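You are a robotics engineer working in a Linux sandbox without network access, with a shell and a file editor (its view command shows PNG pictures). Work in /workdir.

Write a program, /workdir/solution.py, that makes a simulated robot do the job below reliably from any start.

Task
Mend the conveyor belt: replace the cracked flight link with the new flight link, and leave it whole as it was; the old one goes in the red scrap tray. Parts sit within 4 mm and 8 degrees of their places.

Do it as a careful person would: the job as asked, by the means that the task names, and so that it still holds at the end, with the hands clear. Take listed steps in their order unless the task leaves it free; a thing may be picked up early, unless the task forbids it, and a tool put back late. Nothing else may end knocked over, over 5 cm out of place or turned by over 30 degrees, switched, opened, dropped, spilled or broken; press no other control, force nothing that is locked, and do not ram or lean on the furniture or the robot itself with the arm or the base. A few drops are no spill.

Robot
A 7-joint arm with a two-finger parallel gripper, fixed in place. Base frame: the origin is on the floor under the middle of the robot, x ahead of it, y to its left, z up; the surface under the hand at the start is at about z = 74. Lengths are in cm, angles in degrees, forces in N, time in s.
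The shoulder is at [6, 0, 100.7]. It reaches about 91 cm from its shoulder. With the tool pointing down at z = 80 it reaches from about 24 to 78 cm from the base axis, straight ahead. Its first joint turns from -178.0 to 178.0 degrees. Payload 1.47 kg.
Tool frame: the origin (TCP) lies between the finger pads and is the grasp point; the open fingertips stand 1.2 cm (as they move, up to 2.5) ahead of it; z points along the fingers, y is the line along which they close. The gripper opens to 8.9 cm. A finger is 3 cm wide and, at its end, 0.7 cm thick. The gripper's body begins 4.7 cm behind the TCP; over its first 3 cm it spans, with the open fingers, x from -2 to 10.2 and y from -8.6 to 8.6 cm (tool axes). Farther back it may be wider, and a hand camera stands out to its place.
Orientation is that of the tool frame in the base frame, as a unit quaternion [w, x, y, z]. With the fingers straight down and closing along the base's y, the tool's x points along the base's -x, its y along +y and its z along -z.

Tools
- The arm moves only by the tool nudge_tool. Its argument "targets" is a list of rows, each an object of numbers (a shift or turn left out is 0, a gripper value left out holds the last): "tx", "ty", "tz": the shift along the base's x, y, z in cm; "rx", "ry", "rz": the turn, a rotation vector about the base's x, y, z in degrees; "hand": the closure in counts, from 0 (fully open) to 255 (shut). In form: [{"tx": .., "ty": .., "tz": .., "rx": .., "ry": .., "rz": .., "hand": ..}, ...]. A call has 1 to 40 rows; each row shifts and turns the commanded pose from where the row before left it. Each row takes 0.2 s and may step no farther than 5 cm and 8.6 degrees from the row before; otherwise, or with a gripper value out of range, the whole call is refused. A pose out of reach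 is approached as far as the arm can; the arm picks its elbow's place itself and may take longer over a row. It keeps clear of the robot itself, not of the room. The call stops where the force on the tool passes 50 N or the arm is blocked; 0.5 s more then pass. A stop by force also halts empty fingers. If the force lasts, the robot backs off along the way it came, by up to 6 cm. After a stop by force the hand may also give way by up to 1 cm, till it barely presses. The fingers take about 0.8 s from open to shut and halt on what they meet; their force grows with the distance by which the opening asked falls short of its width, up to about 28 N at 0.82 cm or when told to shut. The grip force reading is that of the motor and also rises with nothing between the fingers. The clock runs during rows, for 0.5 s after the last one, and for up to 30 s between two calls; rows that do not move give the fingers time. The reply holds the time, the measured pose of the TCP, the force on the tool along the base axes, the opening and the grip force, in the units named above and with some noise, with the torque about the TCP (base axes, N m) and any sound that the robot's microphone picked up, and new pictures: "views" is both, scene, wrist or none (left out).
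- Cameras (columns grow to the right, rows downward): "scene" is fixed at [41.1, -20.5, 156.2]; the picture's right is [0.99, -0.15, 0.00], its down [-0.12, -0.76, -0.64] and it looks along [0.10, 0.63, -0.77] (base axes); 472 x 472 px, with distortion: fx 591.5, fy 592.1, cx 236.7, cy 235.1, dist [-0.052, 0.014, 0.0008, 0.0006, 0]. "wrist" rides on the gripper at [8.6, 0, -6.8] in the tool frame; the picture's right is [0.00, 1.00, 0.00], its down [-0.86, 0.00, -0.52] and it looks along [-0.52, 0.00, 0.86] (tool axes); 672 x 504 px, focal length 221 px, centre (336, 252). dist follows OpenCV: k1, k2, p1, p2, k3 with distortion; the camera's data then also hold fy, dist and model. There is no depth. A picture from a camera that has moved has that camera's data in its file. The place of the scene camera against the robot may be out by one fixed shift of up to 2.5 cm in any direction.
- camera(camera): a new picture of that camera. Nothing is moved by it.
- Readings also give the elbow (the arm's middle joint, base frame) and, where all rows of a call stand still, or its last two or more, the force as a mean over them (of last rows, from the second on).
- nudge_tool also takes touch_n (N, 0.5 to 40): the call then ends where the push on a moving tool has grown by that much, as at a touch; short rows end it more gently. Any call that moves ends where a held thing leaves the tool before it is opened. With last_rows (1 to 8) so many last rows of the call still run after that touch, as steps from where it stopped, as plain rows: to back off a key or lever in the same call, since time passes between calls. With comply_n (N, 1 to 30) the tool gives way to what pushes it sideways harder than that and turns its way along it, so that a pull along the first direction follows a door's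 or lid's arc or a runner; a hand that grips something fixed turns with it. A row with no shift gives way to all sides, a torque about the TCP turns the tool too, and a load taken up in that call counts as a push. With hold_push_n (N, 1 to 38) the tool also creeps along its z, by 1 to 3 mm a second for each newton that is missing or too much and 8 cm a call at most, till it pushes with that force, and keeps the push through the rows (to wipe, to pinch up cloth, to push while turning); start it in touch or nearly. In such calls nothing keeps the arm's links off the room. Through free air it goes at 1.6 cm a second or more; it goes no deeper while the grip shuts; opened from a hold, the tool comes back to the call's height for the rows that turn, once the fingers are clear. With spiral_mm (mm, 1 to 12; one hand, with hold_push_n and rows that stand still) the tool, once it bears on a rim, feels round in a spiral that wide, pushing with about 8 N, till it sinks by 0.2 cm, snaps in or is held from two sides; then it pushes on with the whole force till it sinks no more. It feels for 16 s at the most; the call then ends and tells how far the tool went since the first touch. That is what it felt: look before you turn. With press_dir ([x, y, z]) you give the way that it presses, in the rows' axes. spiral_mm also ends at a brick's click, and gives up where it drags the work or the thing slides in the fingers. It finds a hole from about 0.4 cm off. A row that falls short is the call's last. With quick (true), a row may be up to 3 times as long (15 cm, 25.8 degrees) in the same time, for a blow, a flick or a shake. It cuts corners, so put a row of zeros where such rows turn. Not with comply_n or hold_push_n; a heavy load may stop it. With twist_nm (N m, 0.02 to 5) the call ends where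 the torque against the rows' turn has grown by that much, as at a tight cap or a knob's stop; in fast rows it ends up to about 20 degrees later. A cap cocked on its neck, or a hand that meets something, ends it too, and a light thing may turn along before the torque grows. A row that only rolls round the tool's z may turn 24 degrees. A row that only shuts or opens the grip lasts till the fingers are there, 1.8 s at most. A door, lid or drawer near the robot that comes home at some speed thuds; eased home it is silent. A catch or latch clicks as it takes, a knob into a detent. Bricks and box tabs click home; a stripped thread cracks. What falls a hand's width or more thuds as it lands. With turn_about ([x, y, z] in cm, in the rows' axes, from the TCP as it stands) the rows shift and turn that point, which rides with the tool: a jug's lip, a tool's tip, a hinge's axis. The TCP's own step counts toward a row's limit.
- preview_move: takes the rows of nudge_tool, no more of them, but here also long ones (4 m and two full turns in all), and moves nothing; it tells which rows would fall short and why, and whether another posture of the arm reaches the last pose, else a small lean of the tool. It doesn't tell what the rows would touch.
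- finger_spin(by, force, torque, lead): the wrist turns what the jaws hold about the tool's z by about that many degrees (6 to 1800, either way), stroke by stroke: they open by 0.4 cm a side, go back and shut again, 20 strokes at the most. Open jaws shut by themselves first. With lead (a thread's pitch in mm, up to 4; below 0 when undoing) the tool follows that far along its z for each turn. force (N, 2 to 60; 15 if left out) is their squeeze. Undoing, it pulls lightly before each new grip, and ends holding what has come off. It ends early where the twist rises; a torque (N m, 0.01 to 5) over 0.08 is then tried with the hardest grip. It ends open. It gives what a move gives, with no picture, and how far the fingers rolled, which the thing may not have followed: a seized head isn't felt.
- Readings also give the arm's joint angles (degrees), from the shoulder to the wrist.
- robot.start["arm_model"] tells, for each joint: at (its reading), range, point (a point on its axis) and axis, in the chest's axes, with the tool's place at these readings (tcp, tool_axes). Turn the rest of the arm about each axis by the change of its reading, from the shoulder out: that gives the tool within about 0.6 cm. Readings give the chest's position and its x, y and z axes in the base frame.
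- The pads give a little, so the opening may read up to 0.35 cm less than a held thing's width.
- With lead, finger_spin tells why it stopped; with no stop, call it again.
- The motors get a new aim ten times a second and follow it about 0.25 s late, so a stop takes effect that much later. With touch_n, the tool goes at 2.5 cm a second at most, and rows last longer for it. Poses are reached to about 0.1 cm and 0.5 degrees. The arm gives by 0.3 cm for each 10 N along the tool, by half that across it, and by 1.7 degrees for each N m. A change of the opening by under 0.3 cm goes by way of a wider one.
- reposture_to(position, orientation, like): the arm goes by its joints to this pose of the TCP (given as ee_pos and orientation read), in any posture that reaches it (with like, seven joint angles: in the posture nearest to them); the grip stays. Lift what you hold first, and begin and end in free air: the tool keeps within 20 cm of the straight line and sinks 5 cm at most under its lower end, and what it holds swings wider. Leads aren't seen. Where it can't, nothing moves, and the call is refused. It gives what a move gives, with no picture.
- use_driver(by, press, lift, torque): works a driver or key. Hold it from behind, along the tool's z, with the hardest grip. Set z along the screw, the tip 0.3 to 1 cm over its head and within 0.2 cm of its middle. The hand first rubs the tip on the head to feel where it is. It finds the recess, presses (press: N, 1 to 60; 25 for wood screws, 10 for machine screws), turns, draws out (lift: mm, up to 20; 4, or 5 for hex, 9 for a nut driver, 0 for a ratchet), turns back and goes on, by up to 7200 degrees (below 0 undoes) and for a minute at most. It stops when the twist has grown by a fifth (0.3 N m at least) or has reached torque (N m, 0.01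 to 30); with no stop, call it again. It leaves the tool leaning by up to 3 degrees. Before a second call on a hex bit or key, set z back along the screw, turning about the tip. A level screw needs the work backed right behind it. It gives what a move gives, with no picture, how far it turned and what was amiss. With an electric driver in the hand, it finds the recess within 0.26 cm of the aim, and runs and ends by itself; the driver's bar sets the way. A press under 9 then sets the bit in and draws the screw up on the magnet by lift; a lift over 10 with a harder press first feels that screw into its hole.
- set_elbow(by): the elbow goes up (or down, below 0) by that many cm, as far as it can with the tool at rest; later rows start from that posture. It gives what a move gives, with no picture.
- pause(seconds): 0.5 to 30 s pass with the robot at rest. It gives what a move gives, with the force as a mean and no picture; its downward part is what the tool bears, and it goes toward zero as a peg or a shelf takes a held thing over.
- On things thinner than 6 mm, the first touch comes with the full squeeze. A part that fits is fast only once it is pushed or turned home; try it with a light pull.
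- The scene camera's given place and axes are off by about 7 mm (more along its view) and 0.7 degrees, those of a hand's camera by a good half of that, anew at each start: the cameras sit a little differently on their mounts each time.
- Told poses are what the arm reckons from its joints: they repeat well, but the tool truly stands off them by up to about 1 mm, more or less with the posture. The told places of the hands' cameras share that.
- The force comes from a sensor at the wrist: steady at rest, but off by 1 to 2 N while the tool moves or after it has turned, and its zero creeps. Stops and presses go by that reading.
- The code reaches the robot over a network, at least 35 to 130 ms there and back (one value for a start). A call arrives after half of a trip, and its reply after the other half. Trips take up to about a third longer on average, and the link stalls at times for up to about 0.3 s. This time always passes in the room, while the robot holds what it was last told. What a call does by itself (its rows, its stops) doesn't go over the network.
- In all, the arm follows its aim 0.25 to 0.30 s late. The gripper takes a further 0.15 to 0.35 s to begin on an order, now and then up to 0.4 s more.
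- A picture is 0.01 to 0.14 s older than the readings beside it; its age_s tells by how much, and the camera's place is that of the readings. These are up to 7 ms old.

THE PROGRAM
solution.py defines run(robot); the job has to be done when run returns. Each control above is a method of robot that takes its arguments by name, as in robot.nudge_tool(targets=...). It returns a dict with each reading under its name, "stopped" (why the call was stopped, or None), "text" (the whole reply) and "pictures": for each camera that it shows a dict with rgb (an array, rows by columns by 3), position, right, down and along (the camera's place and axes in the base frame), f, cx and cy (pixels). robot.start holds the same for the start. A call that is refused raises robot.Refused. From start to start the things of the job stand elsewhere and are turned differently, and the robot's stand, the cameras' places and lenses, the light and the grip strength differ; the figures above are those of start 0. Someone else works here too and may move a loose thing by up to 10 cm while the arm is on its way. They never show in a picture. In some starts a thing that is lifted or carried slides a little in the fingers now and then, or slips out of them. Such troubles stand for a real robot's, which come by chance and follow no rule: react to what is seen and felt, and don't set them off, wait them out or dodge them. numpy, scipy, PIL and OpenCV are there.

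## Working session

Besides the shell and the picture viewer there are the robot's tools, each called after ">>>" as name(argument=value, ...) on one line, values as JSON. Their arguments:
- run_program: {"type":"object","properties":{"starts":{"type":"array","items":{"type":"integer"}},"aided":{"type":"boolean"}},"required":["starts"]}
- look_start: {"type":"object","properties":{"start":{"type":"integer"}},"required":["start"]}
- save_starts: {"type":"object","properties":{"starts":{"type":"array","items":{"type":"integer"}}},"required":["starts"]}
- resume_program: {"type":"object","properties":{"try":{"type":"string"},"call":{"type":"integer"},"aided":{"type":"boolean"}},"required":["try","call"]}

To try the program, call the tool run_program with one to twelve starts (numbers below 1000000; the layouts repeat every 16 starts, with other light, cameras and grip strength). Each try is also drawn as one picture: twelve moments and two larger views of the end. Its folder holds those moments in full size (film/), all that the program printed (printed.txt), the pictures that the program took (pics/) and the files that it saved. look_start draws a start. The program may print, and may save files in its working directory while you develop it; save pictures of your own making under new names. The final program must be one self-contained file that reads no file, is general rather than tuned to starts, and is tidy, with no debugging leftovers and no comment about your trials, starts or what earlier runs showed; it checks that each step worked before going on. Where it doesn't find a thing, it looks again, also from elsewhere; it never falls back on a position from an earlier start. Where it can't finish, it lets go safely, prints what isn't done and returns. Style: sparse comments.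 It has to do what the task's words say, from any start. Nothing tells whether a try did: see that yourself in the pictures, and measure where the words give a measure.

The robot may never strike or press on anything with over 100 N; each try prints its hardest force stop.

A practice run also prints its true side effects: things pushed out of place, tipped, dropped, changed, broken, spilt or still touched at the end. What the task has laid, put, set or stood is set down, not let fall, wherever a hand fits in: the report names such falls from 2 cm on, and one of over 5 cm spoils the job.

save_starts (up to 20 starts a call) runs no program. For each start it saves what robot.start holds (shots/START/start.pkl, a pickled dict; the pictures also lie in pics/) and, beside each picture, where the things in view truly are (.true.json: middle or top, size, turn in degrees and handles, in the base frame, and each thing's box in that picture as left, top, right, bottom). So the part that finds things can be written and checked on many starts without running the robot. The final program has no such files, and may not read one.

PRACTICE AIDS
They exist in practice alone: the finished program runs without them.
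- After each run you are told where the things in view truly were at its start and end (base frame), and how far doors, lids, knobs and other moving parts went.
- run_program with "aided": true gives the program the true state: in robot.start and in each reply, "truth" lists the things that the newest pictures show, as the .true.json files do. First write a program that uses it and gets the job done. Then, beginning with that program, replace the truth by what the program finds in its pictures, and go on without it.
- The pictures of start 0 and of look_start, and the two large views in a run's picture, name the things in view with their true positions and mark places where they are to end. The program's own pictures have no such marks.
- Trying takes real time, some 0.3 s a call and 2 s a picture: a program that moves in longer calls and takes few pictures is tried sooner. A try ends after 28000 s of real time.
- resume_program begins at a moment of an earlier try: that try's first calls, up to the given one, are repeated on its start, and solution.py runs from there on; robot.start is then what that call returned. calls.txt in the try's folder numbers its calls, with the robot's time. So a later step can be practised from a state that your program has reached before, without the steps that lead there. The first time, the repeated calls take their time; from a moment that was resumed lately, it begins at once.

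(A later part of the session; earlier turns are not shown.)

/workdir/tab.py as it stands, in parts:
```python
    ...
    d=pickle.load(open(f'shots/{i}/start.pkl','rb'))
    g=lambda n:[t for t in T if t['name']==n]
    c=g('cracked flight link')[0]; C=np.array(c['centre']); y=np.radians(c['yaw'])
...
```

View /workdir/pics/z.png

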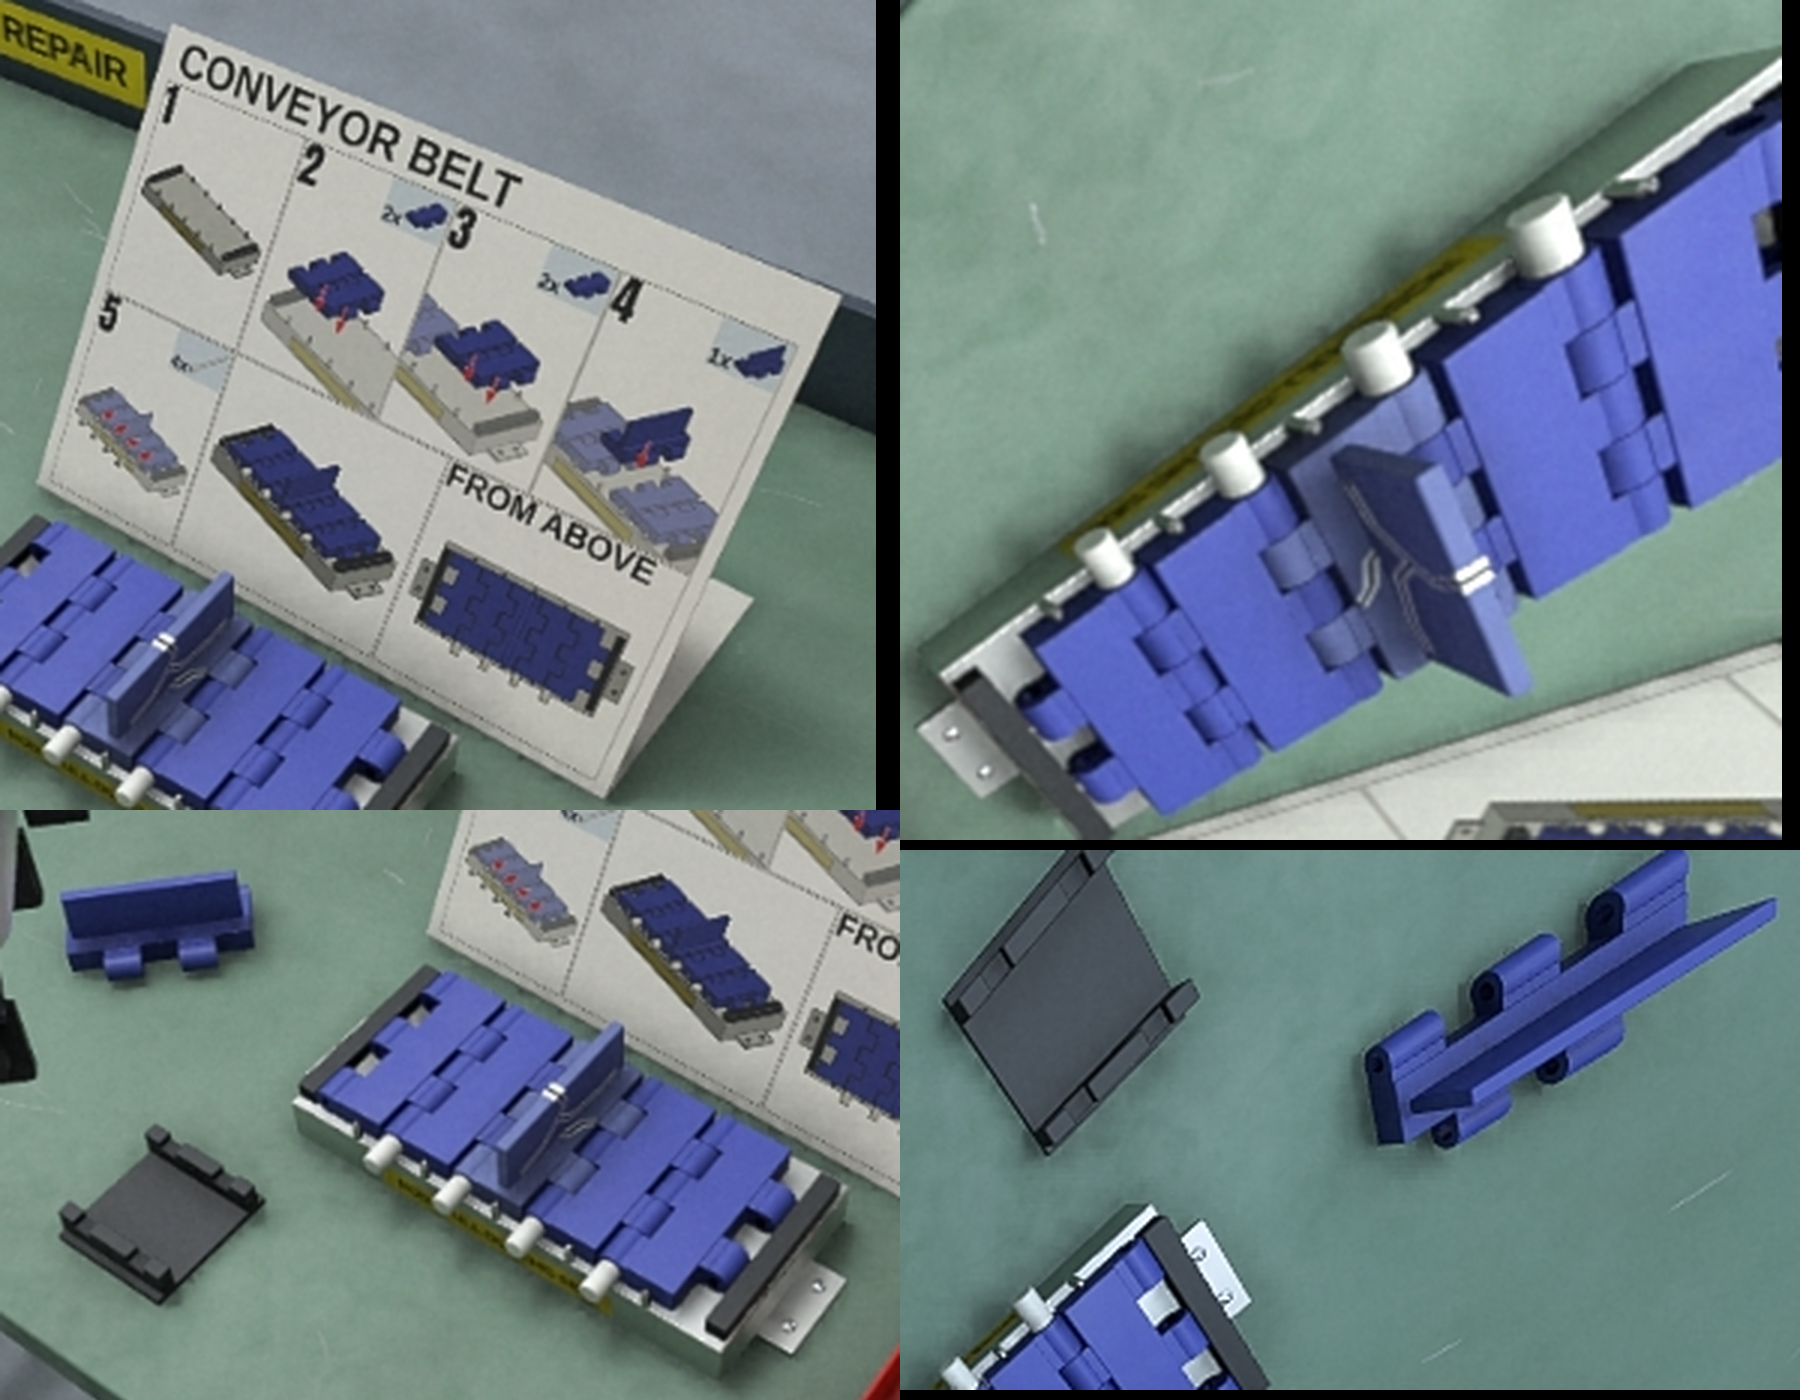

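```bash
cd /workdir; sed -i "s/g=lambda n:\[t for t in T if t\['name'\]==n\]/g=lambda n:[t for t in T if t['name']==n] or [dict(centre=[0,0,0],yaw=0,size=None)]/" tab.py; python3 tab.py; cat shots/1/pics/000_scene.true.json | tr '{' '\n' | grep -i tray;  cat shots/2/pics/000_scene.true.json | tr '{' '\n' | tail -4
```

```text
0 [50.2, 43.2, 79.7] -45.0 [6.8, 12.0, 5.4] r 66.2 new ([-32.9, 0.4, -3.0], -44) tray ([29.1, -5.0, -5.3], 0) [12.4, 18.4] rest ([-17.0, -16.0, -4.6], 0)
    rods [[-7.5, -1.1, -1.9], [-2.5, -1.1, -1.9], [2.5, -1.1, -1.9], [7.5, -1.1, -1.9]] flat [-10.0, -4.9, 5.0, 10.0] set()
    ee [25.9, 32.45, 106.3] [0.0, 0.0, 1.0, 0.0] chest [0.01, -0.0, 100.69] cam [ 8.61 -0.02 -6.76] [-0.516 -0.001  0.857] [0.001 1.    0.001] 221.3 None [6.0, 0.0, 0.0]
1 [50.2, 29.0, 79.7] -45.0 [6.8, 12.0, 5.4] r 58.0 new ([-33.0, 11.8, -3.0], 167) tray ([29.0, -4.9, -5.3], 0) [12.4, 18.4] rest ([-17.0, -16.0, -4.6], 0)
    rods [[-7.5, -1.1, -1.9], [-2.5, -1.1, -1.9], [2.5, -1.1, -1.9], [7.5, -1.1, -1.9]] flat [-10.0, -4.9, 4.9, 10.0] {'red scrap tray'}
    ee [46.28, -0.03, 101.21] [0.001, 0.0, 1.0, 0.0] chest [0.0, 0.0, 100.69] cam [ 8.61  0.   -6.74] [-0.516  0.001  0.857] [ 0.     1.    -0.001] 221.3 None [6.0, 0.0, 0.0]
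2 [50.2, 43.2, 79.7] -45.0 [6.8, 12.0, 5.4] r 66.2 new ([-25.2, 4.9, -3.0], 56) tray ([29.1, -5.0, -5.3], 0) [12.4, 18.4] rest ([-4.9, -66.0, -79.7], 45)
    rods [[-7.5, -1.1, -1.9], [-2.5, -1.1, -1.9], [2.5, -1.1, -1.9], [7.5, -1.1, -1.9]] flat [-10.0, -4.9, 5.0, 10.0] {'red scrap tray'}
    ee [45.86, 5.88, 101.51] [-0.001, 0.0, 1.0, 0.001] chest [-0.01, 0.02, 100.7] cam [ 8.69  0.03 -6.75] [-0.519  0.     0.855] [0.002 1.    0.001] 221.3 None [6.0, 0.0, 0.0]
3 [57.3, 43.2, 79.7] -45.0 [6.8, 12.0, 5.4] r 71.8 new ([-29.3, 5.5, -3.0], -126) tray ([29.0, -5.1, -5.3], 0) [12.4, 18.4] rest ([-17.0, -16.1, -4.6], 0)
    rods [[-7.5, -1.1, -1.9], [-2.5, -1.1, -1.9], [2.5, -1.1, -1.9], [7.5, -1.1, -1.9]] flat [-10.0, -5.0, 5.0, 10.0] {'red scrap tray'}
    ee [44.98, 24.71, 105.46] [0.0, -0.001, 1.0, 0.0] chest [-0.01, 0.0, 100.71] cam [ 8.64  0.08 -6.73] [-0.519 -0.001  0.855] [-0.001  1.     0.   ] 221.3 None [6.0, 0.0, 0.0]
4 [50.2, 50.2, 79.7] -45.0 [6.8, 12.0, 5.4] r 71.0 new ([-25.6, 10.0, -3.0], 126) tray ([29.0, -4.9, -5.3], 0) [12.4, 18.4] rest ([-0.0, -71.0, -79.7], 45)
    rods [[-7.6, -1.1, -1.9], [-2.5, -1.1, -1.9], [2.5, -1.1, -1.9], [7.4, -1.1, -1.9]] flat [-10.0, -5.1, 4.9, 10.0] {'red scrap tray'}
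    ee [46.23, 3.46, 102.48] [0.001, -0.001, 1.0, 0.0] chest [0.01, 0.01, 100.69] cam [ 8.71  0.01 -6.75] [-0.518 -0.     0.856] [-0.002  1.    -0.001] 221.3 None [6.0, 0.0, 0.0]
5 [46.7, 46.7, 79.7] -45.0 [6.8, 12.0, 5.4] r 66.0 new ([-26.8, -0.6, -3.0], 45) tray ([28.9, -5.0, -5.3], 0) [12.4, 18.4] rest ([-0.0, -66.0, -79.7], 45)
    rods [[-7.5, -1.1, -1.9], [-2.5, -1.1, -1.9], [2.5, -1.1, -1.9], [7.5, -1.1, -1.9]] flat [-10.0, -5.0, 4.9, 10.0] {'red scrap tray'}
    ee [38.21, 5.71, 107.58] [0.0, 0.0, 1.0, 0.001] chest [0.0, -0.01, 100.72] cam [ 8.62  0.01 -6.76] [-0.517 -0.001  0.856] [0.001 1.    0.001] 221.3 None [6.0, 0.0, 0.0]
6 [39.6, 39.6, 79.7] -45.0 [6.8, 12.0, 5.4] r 56.0 new ([-32.0, -4.0, -3.0], -129) tray ([29.0, -4.9, -5.3], 0) [12.4, 18.4] rest ([-17.0, -16.1, -4.6], 0)
    rods [[-7.6, -1.1, -1.9], [-2.5, -1.1, -1.9], [2.5, -1.1, -1.9], [7.5, -1.1, -1.9]] flat [-10.0, -5.0, 4.9, 10.0] set()
    ee [4.25, 40.5, 105.71] [0.0, 0.0, 1.0, 0.0] chest [-0.0, -0.0, 100.71] cam [ 8.59  0.01 -6.58] [-0.518 -0.     0.856] [0.    1.    0.001] 221.3 None [6.0, 0.0, 0.0]
7 [43.1, 50.2, 79.7] -45.0 [6.8, 12.0, 5.4] r 66.2 new ([-26.5, 4.9, -3.0], -46) tray ([29.0, -4.9, -5.3], 0) [12.4, 18.4] rest ([-17.0, -16.0, -4.6], 0)
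    rods [[-7.6, -1.1, -1.9], [-2.5, -1.1, -1.9], [2.5, -1.1, -1.9], [7.5, -1.0, -1.9]] flat [-10.0, -5.0, 5.0, 10.0] set()
    ee [23.86, 33.23, 101.07] [0.0, 0.0, 1.0, 0.0] chest [0.0, -0.0, 100.71] cam [ 8.68  0.07 -6.75] [-0.518 -0.001  0.856] [-0.     1.     0.001] 221.3 None [6.0, 0.0, 0.0]
8 [53.7, 32.5, 79.7] -45.0 [6.8, 12.0, 5.4] r 62.8 new ([-29.1, 5.6, -3.0], -60) tray ([29.0, -4.9, -5.3], 0) [12.4, 18.4] rest ([-17.0, -16.0, -4.6], 0)
    rods [[-7.5, -1.0, -1.9], [-2.5, -1.0, -1.9], [2.5, -1.1, -1.9], [7.5, -1.0, -1.9]] flat [-10.0, -5.0, 5.0, 10.0] set()
    ee [42.48, 21.6, 108.13] [0.001, 0.0, 1.0, -0.002] chest [0.0, -0.01, 100.69] cam [ 8.65 -0.07 -6.76] [-0.516  0.     0.857] [0. 1. 0.] 221.3 None [6.0, 0.0, 0.0]
9 [50.2, 36.1, 79.7] -45.0 [6.8, 12.0, 5.4] r 61.8 new ([-27.4, 4.3, -3.0], -94) tray ([29.1, -5.0, -5.3], 0) [12.4, 18.4] rest ([-10.0, -61.0, -79.7], 45)
    rods [[-7.5, -1.1, -1.9], [-2.5, -1.1, -1.9], [2.5, -1.1, -1.9], [7.5, -1.1, -1.9]] flat [-10.0, -4.9, 5.0, 10.0] {'red scrap tray'}
    ee [46.78, 6.54, 107.3] [0.001, 0.0, 1.0, 0.0] chest [-0.01, 0.01, 100.7] cam [ 8.66 -0.01 -6.77] [-0.517  0.     0.856] [0.002 1.    0.   ] 221.3 None [6.0, 0.0, 0.0]
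10 [53.7, 46.7, 79.7] -45.0 [6.8, 12.0, 5.4] r 71.2 new ([-27.8, 0.9, -3.0], 97) tray ([29.0, -4.9, -5.3], 0) [12.4, 18.4] rest ([-17.0, -16.0, -4.6], 0)
    rods [[-7.4, -1.1, -1.9], [-2.5, -1.1, -1.9], [2.5, -1.1, -1.9], [7.6, -1.1, -1.9]] flat [-10.0, -4.9, 5.0, 10.0] set()
    ee [9.78, 35.14, 100.39] [0.0, 0.0, 1.0, 0.0] chest [-0.01, 0.03, 100.69] cam [ 8.59 -0.03 -6.74] [-0.517 -0.     0.856] [0.    1.    0.001] 221.3 None [6.0, 0.0, 0.0]
11 [50.2, 36.1, 79.7] -45.0 [6.8, 12.0, 5.4] r 61.8 new ([-29.1, 0.7, -3.0], -27) tray ([29.1, -5.0, -5.3], 0) [12.4, 18.4] rest ([-10.0, -61.0, -79.7], 45)
    rods [[-7.5, -1.1, -1.9], [-2.5, -1.1, -1.9], [2.5, -1.1, -1.9], [7.5, -1.1, -1.9]] flat [-10.0, -4.9, 5.0, 10.0] {'red scrap tray'}
    ee [42.61, 8.78, 106.68] [0.0, -0.001, 1.0, 0.001] chest [0.0, -0.01, 100.7] cam [ 8.68  0.   -6.77] [-0.516 -0.001  0.857] [0.001 1.    0.002] 221.3 None [6.0, 0.0, 0.0]
12 [46.7, 46.7, 79.7] -45.0 [6.8, 12.0, 5.4] r 66.0 new ([-31.2, -8.7, -3.0], 177) tray ([28.9, -5.0, -5.3], 0) [12.4, 18.4] rest ([-0.0, -66.0, -79.7], 45)
    rods [[-7.5, -1.1, -1.9], [-2.5, -1.1, -1.9], [2.5, -1.1, -1.9], [7.5, -1.1, -1.9]] flat [-10.0, -5.0, 4.9, 10.0] {'red scrap tray'}
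    ee [38.45, 16.9, 106.08] [0.0, 0.001, 1.0, 0.001] chest [0.0, 0.02, 100.71] cam [ 8.69  0.02 -6.76] [-0.516  0.001  0.857] [ 0.001  1.    -0.001] 221.3 None [6.0, 0.0, 0.0]
13 [46.7, 32.5, 79.7] -45.0 [6.8, 12.0, 5.4] r 56.9 new ([-32.0, 0.5, -3.0], 79) tray ([28.9, -5.0, -5.3], 0) [12.4, 18.4] rest ([-17.0, -16.1, -4.6], 0)
    rods [[-7.6, -1.1, -1.9], [-2.5, -1.1, -1.9], [2.5, -1.1, -1.9], [7.4, -1.1, -1.9]] flat [-10.0, -5.1, 4.9, 9.9] {'red scrap tray'}
    ee [40.45, 19.64, 109.72] [0.001, -0.001, 1.0, 0.0] chest [-0.0, -0.01, 100.72] cam [ 8.71 -0.02 -6.77] [-0.515  0.001  0.857] [ 0.     1.    -0.001] 221.3 None [6.0, 0.0, 0.0]
14 [46.7, 32.5, 79.7] -45.0 [6.8, 12.0, 5.4] r 56.9 new ([-39.2, 0.5, -3.0], -48) tray ([28.9, -5.0, -5.3], 0) [12.4, 18.4] rest ([-10.0, -56.0, -79.7], 45)
    rods [[-7.6, -1.1, -1.9], [-2.5, -1.1, -1.9], [2.5, -1.1, -1.9], [7.4, -1.1, -1.9]] flat [-10.0, -5.1, 4.9, 9.9] {'red scrap tray'}
    ee [46.22, 2.76, 100.23] [0.001, 0.0, 1.0, 0.0] chest [-0.01, -0.01, 100.71] cam [ 8.68 -0.04 -6.76] [-0.516 -0.     0.856] [0.    1.    0.001] 221.3 None [6.0, 0.0, 0.0]
15 [50.2, 29.0, 79.7] -45.0 [6.8, 12.0, 5.4] r 58.0 new ([-27.7, 12.2, -3.0], -8) tray ([29.0, -4.9, -5.3], 0) [12.4, 18.4] rest ([-17.0, -16.0, -4.6], 0)
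    rods [[-7.5, -1.1, -1.9], [-2.5, -1.1, -1.9], [2.5, -1.1, -1.9], [7.5, -1.1, -1.9]] flat [-10.0, -4.9, 4.9, 10.0] set()
    ee [30.91, 42.51, 101.88] [0.0, 0.0, 1.0, 0.0] chest [-0.0, 0.0, 100.7] cam [ 8.63 -0.05 -6.77] [-0.517  0.     0.856] [0.001 1.    0.   ] 221.3 None [6.0, 0.0, 0.0]
"name": "scrap tray", "top": [67.2, 5.0, 74.4], "size": [12.4, 18.4], "yaw": -45.0}, 
"name": "red scrap tray", "centre": [67.2, 5.0, 76.0], "size": [13.0, 19.0, 4.0], "yaw": -45.0, "tilt": 0, "foot_top_z": [74.0, 78.0], "box": [242, 147, 333, 215]}, 
"name": "white hinge rod", "centre": [54.7, 37.1, 77.8], "size": [1.3, 1.3, 13.9], "yaw": -45.0, "tilt": 90, "foot_top_z": [77.2, 78.5], "box": [232, 259, 245, 269]}, 
"name": "cracked flight link", "centre": [50.2, 43.2, 79.7], "size": [6.8, 12.0, 5.4], "yaw": -45.0, "tilt": 0, "foot_top_z": [77.0, 82.4], "box": [148, 249, 218, 303]}, 
"name": "scrap tray", "top": [67.2, 19.1, 74.4], "size": [12.4, 18.4], "yaw": -45.0}, 
"name": "red scrap tray", "centre": [67.2, 19.1, 76.0], "size": [13.0, 19.0, 4.0], "yaw": -45.0, "tilt": 0, "foot_top_z": [74.0, 78.0], "box": [224, 167, 327, 240]}]}
```

```bash
cd /workdir; python3 -c "
import pickle
for i in range(16):
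    d=pickle.load(open(f'shots/{i}/start.pkl','rb')); s=d['pictures']['scene']; print(i,d['joint angles'],d['elbow'],s['position'],s['f'],s['dist'][:2])
"
cat > solution.py <<'E'
import numpy as np, pickle, time
from scipy.spatial.transform import Rotation as Rot

def quat(q): return Rot.from_quat([q[1],q[2],q[3],q[0]]).as_matrix()
def Rz(a): return Rot.from_euler('z',a,degrees=True).as_matrix()
def down(yaw,pitch=0,roll=0):
    return Rz(yaw)@Rot.from_euler('y',pitch,degrees=True).as_matrix()@Rot.from_euler('x',roll,degrees=True).as_matrix()@np.diag([1.,-1,-1])
class Arm:
    def __init__(s,robot):
        s.r=robot; s.o=robot.start; s.log=[]
    @property
    def p(s): return np.array(s.o['ee_pos'])
    @property
    def R(s): return quat(s.o['orientation'])
    def go(s,p,R,hand=None,step=4,still=1,**kw):
        d=np.array(p)-s.p; rv=Rot.from_matrix(R@s.R.T).as_rotvec(degrees=True)
        n=int(max(1,np.ceil(np.linalg.norm(d)/step),np.ceil(np.linalg.norm(rv)/8)))
        row=dict(zip(['tx','ty','tz','rx','ry','rz'],map(float,np.r_[d,rv]/n)))
        if hand is not None: row['hand']=hand
        s.o=s.r.nudge_tool(targets=[row]*n+[{}]*still,**kw)
        print('go',np.round(p,2),'err',(s.p-p).round(2),Rot.from_matrix(R@s.R.T).as_rotvec(degrees=True).round(2),s.o['stopped'],s.o['wrist_force'],s.o['finger_gap'],s.o['joint angles'],s.o['t'])
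        if s.o.get('pictures'): s.log.append(s.o)
        return s.o
def run(robot):
    a=Arm(robot)
    T=robot.start['truth']; print(T)
    if isinstance(T,dict): T=T['things']
    c=[t for t in T if t['name']=='cracked flight link'][0]
    C=np.array(c['centre']); C[2]=0; yaw=c['yaw']
    W=lambda x,y,z: C+Rz(yaw)@np.array([x,y,z])
    Y=yaw+90
    a.go(W(-10,-25,105),down(Y+70))
    o=a.go(W(-5,-15,102),down(Y),views='both'); print(o['text']); print(o.keys())
    a.go(W(0,-8,90),down(Y),views='wrist')
    a.go(W(-2.5,-8,83),down(Y),hand=150,views='wrist')
    a.go(W(0,-14,84),down(Y,-40),hand=0,views='both')
    a.go(W(0,-12,81),down(Y,-60),hand=0,views='both')
    a.go(W(0,-14,88),down(Y,-30))
    a.go(W(-17,-20,81),down(Y,0),views='wrist')
    a.go(W(-17,-21,80),down(Y,-55),views='wrist')
    a.go(W(-17,-21,92),down(Y,0))
    n=[t for t in T if t['name']=='new flight link'][0]
    N=np.array(n['centre']); N[2]=0; ny=n['yaw']
    V=lambda x,y,z: N+Rz(ny)@np.array([x,y,z])
    a.go(V(0,-5,92),down(ny+90))
    a.go(V(0,-4,83),down(ny+90,-10),views='wrist')
    a.go(V(0,-9,85),down(ny+90,-40),views='wrist')
    a.go(V(0,-7,79),down(ny+90,-60),views='both')
    a.go(V(0,-9,92),down(ny+90,0))
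    a.go(V(4,0,86),down(ny+180,0),views='wrist')
    a.go(V(-4,0,92),down(ny+90,0))
    a.go(V(-4,0,84),down(ny,-20),views='wrist')
    a.go(W(-17,-21,92),down(Y,0))
    for h in (0,60,120,160,190,220,255):
        a.go(W(-5,-21,92),down(Y,0),hand=h,still=5,views='wrist')
    pickle.dump([dict(o) for o in a.log],open('log.pkl','wb'))
E
```

```text
0 [58.4, -19.1, 0.0, 120.4, 0.0, 78.6, -121.5] [3.6, -3.89, 130.09] [ 41.1 -20.5 156.2] 591.5 [-0.052  0.014]
1 [64.7, -27.5, -54.6, 123.4, -23.0, 74.5, -160.1] [5.32, -11.6, 128.1] [ -4.86  44.03 157.69] 466.1 [-0.052  0.014]
2 [51.5, -18.7, -38.1, 123.6, -11.9, 71.7, -161.3] [5.11, -6.3, 129.8] [-13.15  53.29 149.6 ] 523.8 [-0.052  0.014]
3 [32.3, -3.6, 0.0, 106.5, 0.0, 77.0, -147.7] [8.89, 1.8, 130.31] [-29.8   71.77 168.38] 591.5 [-0.052  0.014]
4 [48.0, -18.8, -37.6, 122.2, -11.9, 73.1, -164.7] [4.7, -6.3, 129.81] [ -4.28  63.39 156.84] 478.0 [-0.052  0.014]
5 [70.0, -43.6, -40.1, 124.9, -26.3, 91.0, -141.8] [3.3, -17.39, 124.69] [ -6.48  61.5  156.  ] 447.3 [-0.052  0.014]
6 [91.8, -14.3, 0.6, 117.0, 0.1, 77.3, -87.6] [5.97, -2.11, 130.4] [ 79.41 -39.95 174.37] 591.5 [-0.052  0.014]
7 [60.0, -19.2, 1.6, 129.1, 0.5, 70.2, -118.7] [3.5, -3.98, 130.11] [ 60.66 -14.98 149.  ] 487.5 [-0.052  0.014]
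8 [50.6, -11.2, -17.7, 109.6, -3.6, 81.2, -146.3] [6.68, -1.58, 130.43] [  5.75  61.17 154.6 ] 437.5 [-0.052  0.014]
9 [88.4, -34.5, -59.5, 111.4, -29.2, 88.0, -145.0] [10.09, -14.49, 126.4] [-29.97  82.51 164.15] 591.5 [-0.052  0.014]
10 [83.0, -23.9, 0.7, 134.1, 0.3, 69.8, -96.5] [5.1, -7.0, 129.58] [ 61.49 -24.62 145.52] 414.4 [-0.052  0.014]
11 [86.6, -40.5, -52.0, 118.5, -30.7, 89.3, -137.3] [9.1, -16.79, 125.08] [ -8.55  54.   149.87] 465.0 [-0.052  0.014]
12 [64.1, -26.1, -29.3, 123.0, -12.5, 80.3, -140.4] [4.48, -8.99, 129.01] [ 75.54 -16.27 142.02] 522.3 [-0.052  0.014]
13 [67.1, -18.8, -30.7, 111.6, -9.6, 84.7, -141.5] [6.49, -5.81, 129.89] [-50.22  72.55 153.53] 591.5 [-0.052  0.014]
14 [66.6, -25.9, -53.8, 124.9, -21.7, 72.3, -157.5] [5.89, -10.88, 128.39] [-14.77  55.55 156.91] 431.2 [-0.052  0.014]
15 [59.6, 2.8, 0.0, 105.1, 0.0, 72.1, -120.4] [9.39, 5.79, 129.71] [101.35 -27.46 134.77] 405.8 [-0.052  0.014]
```

>>> run_program(starts=[0], aided=true)

```text
start 0: the program ran to its end; ended at 54 s after 26 calls; force stops 0; side effects: none; picture: runs/002_start0/film.png
truly, at the start (base frame, cm): flat belt link middle [43.1, 50.2, 77.9], turned -45.0 degrees; flat belt link middle [46.7, 46.7, 77.9], turned -45.0 degrees; flat belt link middle [53.7, 39.6, 77.9], turned -45.0 degrees; flat belt link middle [57.3, 36.1, 77.9], turned -45.0 degrees; new flight link middle [27.2, 66.7, 76.7], turned -89.0 degrees; white hinge rod middle [44.1, 47.7, 77.8], turned -45.0 degrees; white hinge rod middle [47.7, 44.2, 77.8], turned -45.0 degrees; white hinge rod middle [51.2, 40.6, 77.8], turned -45.0 degrees; white hinge rod middle [54.7, 37.1, 77.8], turned -45.0 degrees; cracked flight link middle [50.2, 43.2, 79.7], turned -45.0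 degrees; scrap tray top [67.2, 19.1, 74.4], turned -45.0 degrees; rod rest middle [26.9, 43.9, 75.1], turned -45.0 degrees
truly, at the end (base frame, cm): flat belt link middle [43.1, 50.2, 77.9], turned -45.0 degrees; flat belt link middle [46.7, 46.7, 77.9], turned -45.0 degrees; flat belt link middle [53.7, 39.6, 77.9], turned -45.0 degrees; flat belt link middle [57.3, 36.1, 77.9], turned -45.0 degrees; new flight link middle [27.2, 66.7, 76.7], turned -89.0 degrees; white hinge rod middle [44.1, 47.7, 77.8], turned -45.0 degrees; white hinge rod middle [47.7, 44.2, 77.8], turned -45.0 degrees; white hinge rod middle [51.2, 40.6, 77.8], turned -45.0 degrees; white hinge rod middle [54.7, 37.1, 77.8], turned -45.0 degrees; cracked flight link middle [50.2, 43.2, 79.7], turned -45.0 degrees; scrap tray top [67.2, 19.1, 74.4], turned -45.0 degrees; rod rest middle [26.9, 43.9, 75.1], turned -45.0 degrees; red scrap tray middle [67.2, 19.1, 76.0], turned -45.0 degrees; belt leaflet middle [65.9, 55.5, 87.3], turned -47.0 degrees
err [ 0.08 -0.07 -0.01] [ 0.1   0.17 -0.4 ] None [-4.1, 0.7, 5.3] 8.88 [39.1, 8.1, 34.5, 152.4, -138.4, 40.2, 158.6] 18.9
go [23.33 40.37 92.  ] err [-0.05 -0.    0.02] [0.11 0.04 0.48] None [-1.4, 1.2, 4.1] 8.88 [51.1, -2.7, 15.6, 128.0, 0.7, 54.6, 21.8] 21.5
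go [22.2  66.61 92.  ] err [0.09 0.05 0.  ] [-0.12  0.11 -0.26] None [-2.5, 1.4, 4.4] 8.88 [72.1, 50.5, 8.8, 50.3, -6.9, 79.5, 77.7] 23.9
go [23.2  66.63 83.  ] err [-0.   -0.04  0.02] [ 0.32 -0.01 -0.01] None [-3.1, 1.2, 4.5] 8.88 [76.2, 51.1, 3.9, 64.5, -14.4, 63.3, 83.9] 25.3
go [18.2  66.54 85.  ] err [-0.09  0.05 -0.04] [-0.19 -0.02 -0.16] None [-3.9, 0.2, 5.2] 8.88 [97.7, 49.4, -9.9, 71.3, -36.4, 64.7, 107.6] 27.1
go [20.2  66.58 79.  ] err [ 0.05 -0.02  0.  ] [-0.21  0.26  0.22] None [-4.2, 0.6, 5.4] 8.88 [105.3, 63.3, -18.7, 66.8, -47.9, 67.2, 120.9] 28.6
go [18.2  66.54 92.  ] err [0.03 0.06 0.03] [-0.23 -0.   -0.15] None [-2.5, 1.4, 4.8] 8.88 [75.4, 46.9, 7.9, 56.5, -5.9, 76.8, 80.9] 31.0
go [27.27 62.7  86.  ] err [-0.1   0.05 -0.04] [0.08 0.24 0.11] None [-1.3, 0.8, 3.1] 8.88 [57.4, 46.5, 22.1, 69.8, -17.5, 66.9, -10.8] 34.3
go [27.13 70.7  92.  ] err [ 0.02 -2.93 -2.15] [ -0.12  -0.12 -32.24] None [-2.3, 1.6, 4.0] 8.88 [70.7, 69.3, 10.8, 20.0, -9.9, 91.0, 41.1] 36.8
go [27.13 70.7  84.  ] err [-0.08 -3.    5.35] [ -10.91  -20.38 -113.28] None [-2.2, 1.0, 4.3] 8.88 [71.5, 68.2, 8.3, 22.5, -8.9, 89.9, 48.9] 37.8
go [23.33 40.37 92.  ] err [0.05 0.02 0.11] [-0.09  0.21 -0.18] None [-2.6, 1.2, 3.9] 8.88 [48.9, -2.8, 17.7, 128.0, 0.8, 54.6, 21.0] 40.5
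go [31.82 31.89 92.  ] err [-0.04  0.   -0.02] [ 0.06  0.15 -0.18] None [-2.3, 1.2, 4.1] 8.88 [41.6, -8.2, 9.3, 134.0, 1.4, 54.0, 4.9] 42.7
go [31.82 31.89 92.  ] err [ 0.03  0.01 -0.01] [0.   0.   0.08] None [-2.0, 1.3, 3.8] 6.8 [41.5, -8.1, 9.3, 133.8, 1.6, 54.2, 4.8] 44.6
go [31.82 31.89 92.  ] err [ 0.03  0.02 -0.01] [0.   0.   0.08] None [-1.8, 1.1, 3.8] 4.67 [41.5, -8.1, 9.2, 133.8, 1.6, 54.2, 4.8] 46.5
go [31.82 31.89 92.  ] err [-0.09  0.03 -0.01] [0.   0.   0.08] None [-2.2, 1.2, 4.0] 3.28 [41.5, -8.2, 9.3, 133.9, 1.7, 54.2, 4.9] 48.3
go [31.82 31.89 92.  ] err [ 0.    0.01 -0.01] [0.   0.   0.08] None [-2.1, 1.4, 3.8] 2.27 [41.5, -8.1, 9.3, 133.8, 1.6, 54.2, 4.8] 50.2
go [31.82 31.89 92.  ] err [ 0.    0.01 -0.01] [0.   0.   0.08] None [-2.2, 1.4, 3.9] 1.2 [41.5, -8.1, 9.3, 133.8, 1.6, 54.2, 4.8] 52.1
go [31.82 31.89 92.  ] err [ 0.    0.01 -0.01] [0.   0.   0.08] None [-2.2, 1.4, 3.9] 0.0 [41.5, -8.1, 9.3, 133.8, 1.6, 54.2, 4.8] 53.9
```

```bash
cd /workdir; ls runs/002_start0 runs/002_start0/pics; sed -n 2,28p runs/002_start0/printed.txt | cut -c1-300; head -5 runs/002_start0/calls.txt | cut -c1-300
cat > mont.py <<'E'
import sys
from PIL import Image
def mont(ims,cols,out,scale=1):
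    ims=[(Image.open(i) if isinstance(i,str) else Image.fromarray(i) if not isinstance(i,Image.Image) else i).convert('RGB') for i in ims]
    ims=[i.resize((int(i.width*scale),int(i.height*scale)),Image.LANCZOS) for i in ims]
    w=max(i.width for i in ims);h=max(i.height for i in ims)
    M=Image.new('RGB',(w*cols,h*((len(ims)+cols-1)//cols)))
    for k,i in enumerate(ims): M.paste(i,(k%cols*w,k//cols*h))
    M.save(out)
if __name__=='__main__':
    mont(sys.argv[4:],int(sys.argv[2]),sys.argv[1],float(sys.argv[3]))
E
python3 mont.py pics/z.png 3 1 $(ls runs/002_start0/pics/*wrist.png | sed -n 2,13p)
```

```text
runs/002_start0:
calls.txt
film
film.png
log.pkl
pics
printed.txt
solution.py

runs/002_start0/pics:
000_scene.json
000_scene.png
000_wrist.json
000_wrist.png
002_scene.json
002_scene.png
002_wrist.json
002_wrist.png
003_wrist.json
003_wrist.png
004_wrist.json
004_wrist.png
005_scene.json
005_scene.png
005_wrist.json
005_wrist.png
006_scene.json
006_scene.png
006_wrist.json
006_wrist.png
008_wrist.json
008_wrist.png
009_wrist.json
009_wrist.png
013_wrist.json
013_wrist.png
015_wrist.json
015_wrist.png
016_scene.json
016_scene.png
016_wrist.json
016_wrist.png
018_wrist.json
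018_wrist.png
021_wrist.json
021_wrist.png
024_wrist.json
024_wrist.png
025_wrist.json
025_wrist.png
026_wrist.json
026_wrist.png
028_wrist.json
028_wrist.png
029_wrist.json
029_wrist.png
030_wrist.json
030_wrist.png
032_wrist.json
032_wrist.png
go [ 25.45  32.59 105.  ] err [0.02 0.05 0.06] [ 0.1  -0.06 -0.07] None [-0.8, 0.5, 2.4] 8.88 [48.7, -19.4, 8.8, 122.5, 3.1, 76.9, -58.7] 2.6
go [ 36.06  36.13 102.  ] err [ 0.06  0.01 -0.06] [ 0.    0.   -0.03] None [-2.3, 1.0, 3.9] 8.88 [38.6, -1.5, 11.5, 110.0, 0.3, 71.5, 4.9] 5.3
t: 5.3
ee_pos: [36.12, 36.14, 101.94]
orientation: [0.0, 0.924, 0.383, 0.0]
wrist_force: [-2.3, 1.0, 3.9]
ft_torque: [-0.16, -0.34, 0.0]
finger_gap: 8.88
grasp_force: 0.1
joint angles: [38.6, -1.5, 11.5, 110.0, 0.3, 71.5, 4.9]
elbow: [8.81, 3.5, 130.1]
joints allow a turn about the tool's z of: [170.0, -180.0]
chest position: [0.01, -0.0, 100.69]
chest axes: [[1.0, 0.0, 0.0], [0.0, 1.0, 0.0], [0.0, 0.0, 1.0]]
dict_keys(['stopped', 'text', 't', 'ee_pos', 'orientation', 'wrist_force', 'ft_torque', 'finger_gap', 'grasp_force', 'joint angles', 'elbow', "joints allow a turn about the tool's z of", 'chest position', 'chest axes', 'truth', 'pictures'])
go [44.54 37.54 90.  ] err [ 0.01 -0.05  0.03] [ 0.    0.   -0.13] None [-2.1, 1.7, 3.6] 8.88 [35.8, 16.8, 9.3, 107.1, -3.2, 56.4, 1.3] 7.0
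go [42.78 39.31 83.  ] err [-0.06  0.01  0.05] [-0.09  0.21  0.23] None [-2.1, 1.1, 3.8] 3.68 [38.2, 22.7, 9.6, 111.3, -5.3, 46.3, 5.9] 8.7
go [40.3 33.3 84. ] err [-0.    0.03 -0.04] [0.14 0.02 0.26] None [-3.9, 0.8, 4.5] 8.88 [51.8, 8.6, -9.4, 155.9, -5.8, -24.4, 4.5] 10.6
go [41.71 34.71 81.  ] err [0.04 0.03 0.01] [-0.12 -0.21 -0.04] None [-4.3, 0.4, 5.4] 8.88 [52.4, 35.3, -9.7, 151.9, -3.7, -66.9, 6.2] 12.1
go [40.3 33.3 88. ] err [-0.   -0.    0.04] [-0.21  0.21 -0.48] None [-3.2, 1.2, 4.3] 8.88 [9.4, -3.2, 37.9, 149.6, 19.1, 2.7, -16.6] 14.7
go [24.04 41.08 81.  ] err [-0.01  0.05 -0.04] [ 0.41 -0.08  0.23] None [-1.8, 1.5, 4.3] 8.88 [17.6, 16.8, 48.7, 131.6, -20.1, 39.3, 36.2] 16.6
go [23.33 40.37 80.  ] err [ 0.08 -0.07 -0.01] [ 0.1   0.17 -0.4 ] None [-4.1, 0.7, 5.3] 8.88 [39.1, 8.1, 34.5, 152.4, -138.4, 40.2, 158.6] 18.9
go [23.33 40.37 92.  ] err [-0.05 -0.    0.02] [0.11 0.04 0.48] None [-1.4, 1.2, 4.1] 8.88 [51.1, -2.7, 15.6, 128.0, 0.7, 54.6, 21.8] 21.5
go [22.2  66.61 92.  ] err [0.09 0.05 0.  ] [-0.12  0.11 -0.26] None [-2.5, 1.4, 4.4] 8.88 [72.1, 50.5, 8.8, 50.3, -6.9, 79.5, 77.7] 23.9
go [23.2  66.63 83.  ] err [-0.   -0.04  0.02] [ 0.32 -0.01 -0.01] None [-3.1, 1.2, 4.5] 8.88 [76.2, 51.1, 3.9, 64.5, -14.4, 63.3, 83.9] 25.3
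go [18.2  66.54 85.  ] err [-0.09  0.05 -0.04] [-0.19 -0.02 -0.16] None [-3.9, 0.2, 5.2] 8.88 [97.7, 49.4, -9.9, 71.3, -36.4, 64.7, 107.6] 27.1
go [20.2  66.58 79.  ] err [ 0.05 -0.02  0.  ] [-0.21  0.26  0.22] None [-4.2, 0.6, 5.4] 8.88 [105.3, 63.3, -18.7, 66.8, -47.9, 67.2, 120.9] 28.6
1 2.6 s nudge_tool
2 5.3 s nudge_tool
3 7.0 s nudge_tool
4 8.7 s nudge_tool
5 10.6 s nudge_tool
```

View /workdir/pics/z.png

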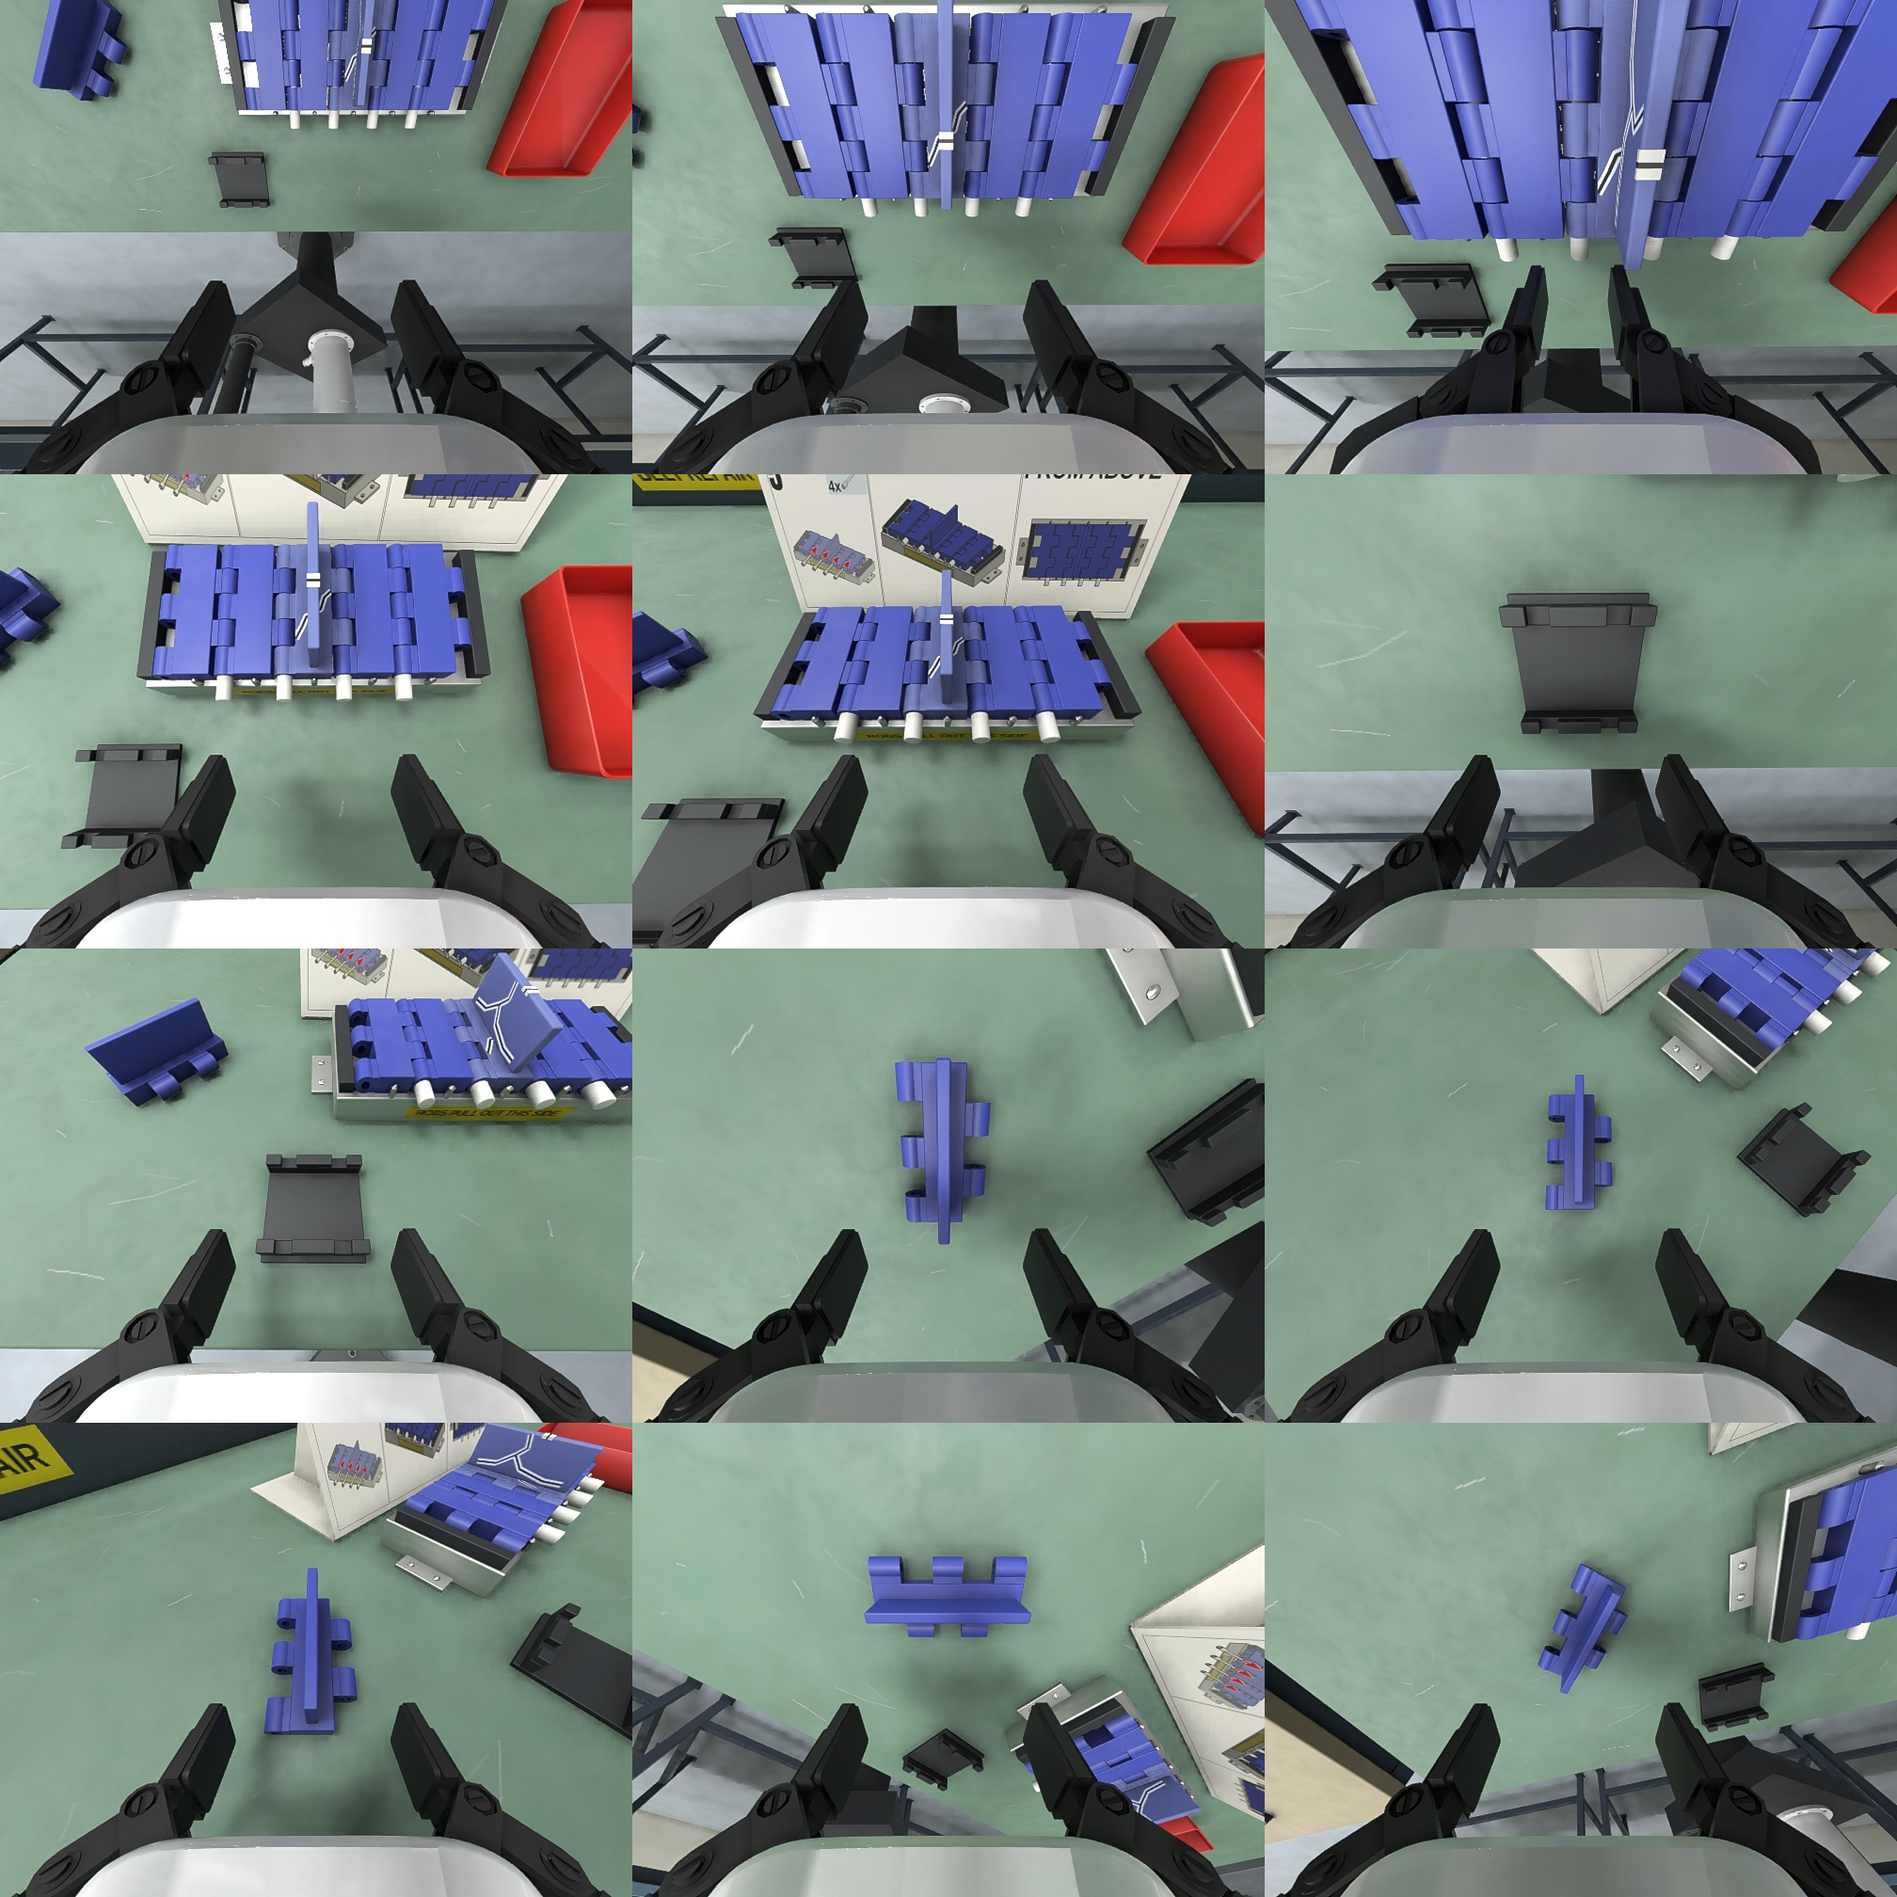

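```bash
cd /workdir; python3 -c "
from PIL import Image
from mont import mont
L=lambda n:Image.open(f'runs/002_start0/pics/{n:03d}_wrist.png')
import numpy as np
g=lambda im:Image.fromarray((255*(np.array(im)/255.)**0.55).astype('uint8'))
mont([g(L(8).crop((225,110,445,290))),g(L(9).crop((225,190,445,370))),L(9).crop((320,20,540,200)),L(13).crop((225,105,445,325)),L(16).crop((225,140,445,340)),L(18).crop((225,100,445,280))],3,'pics/z.png',3)
"
```

```text
(no output)
```

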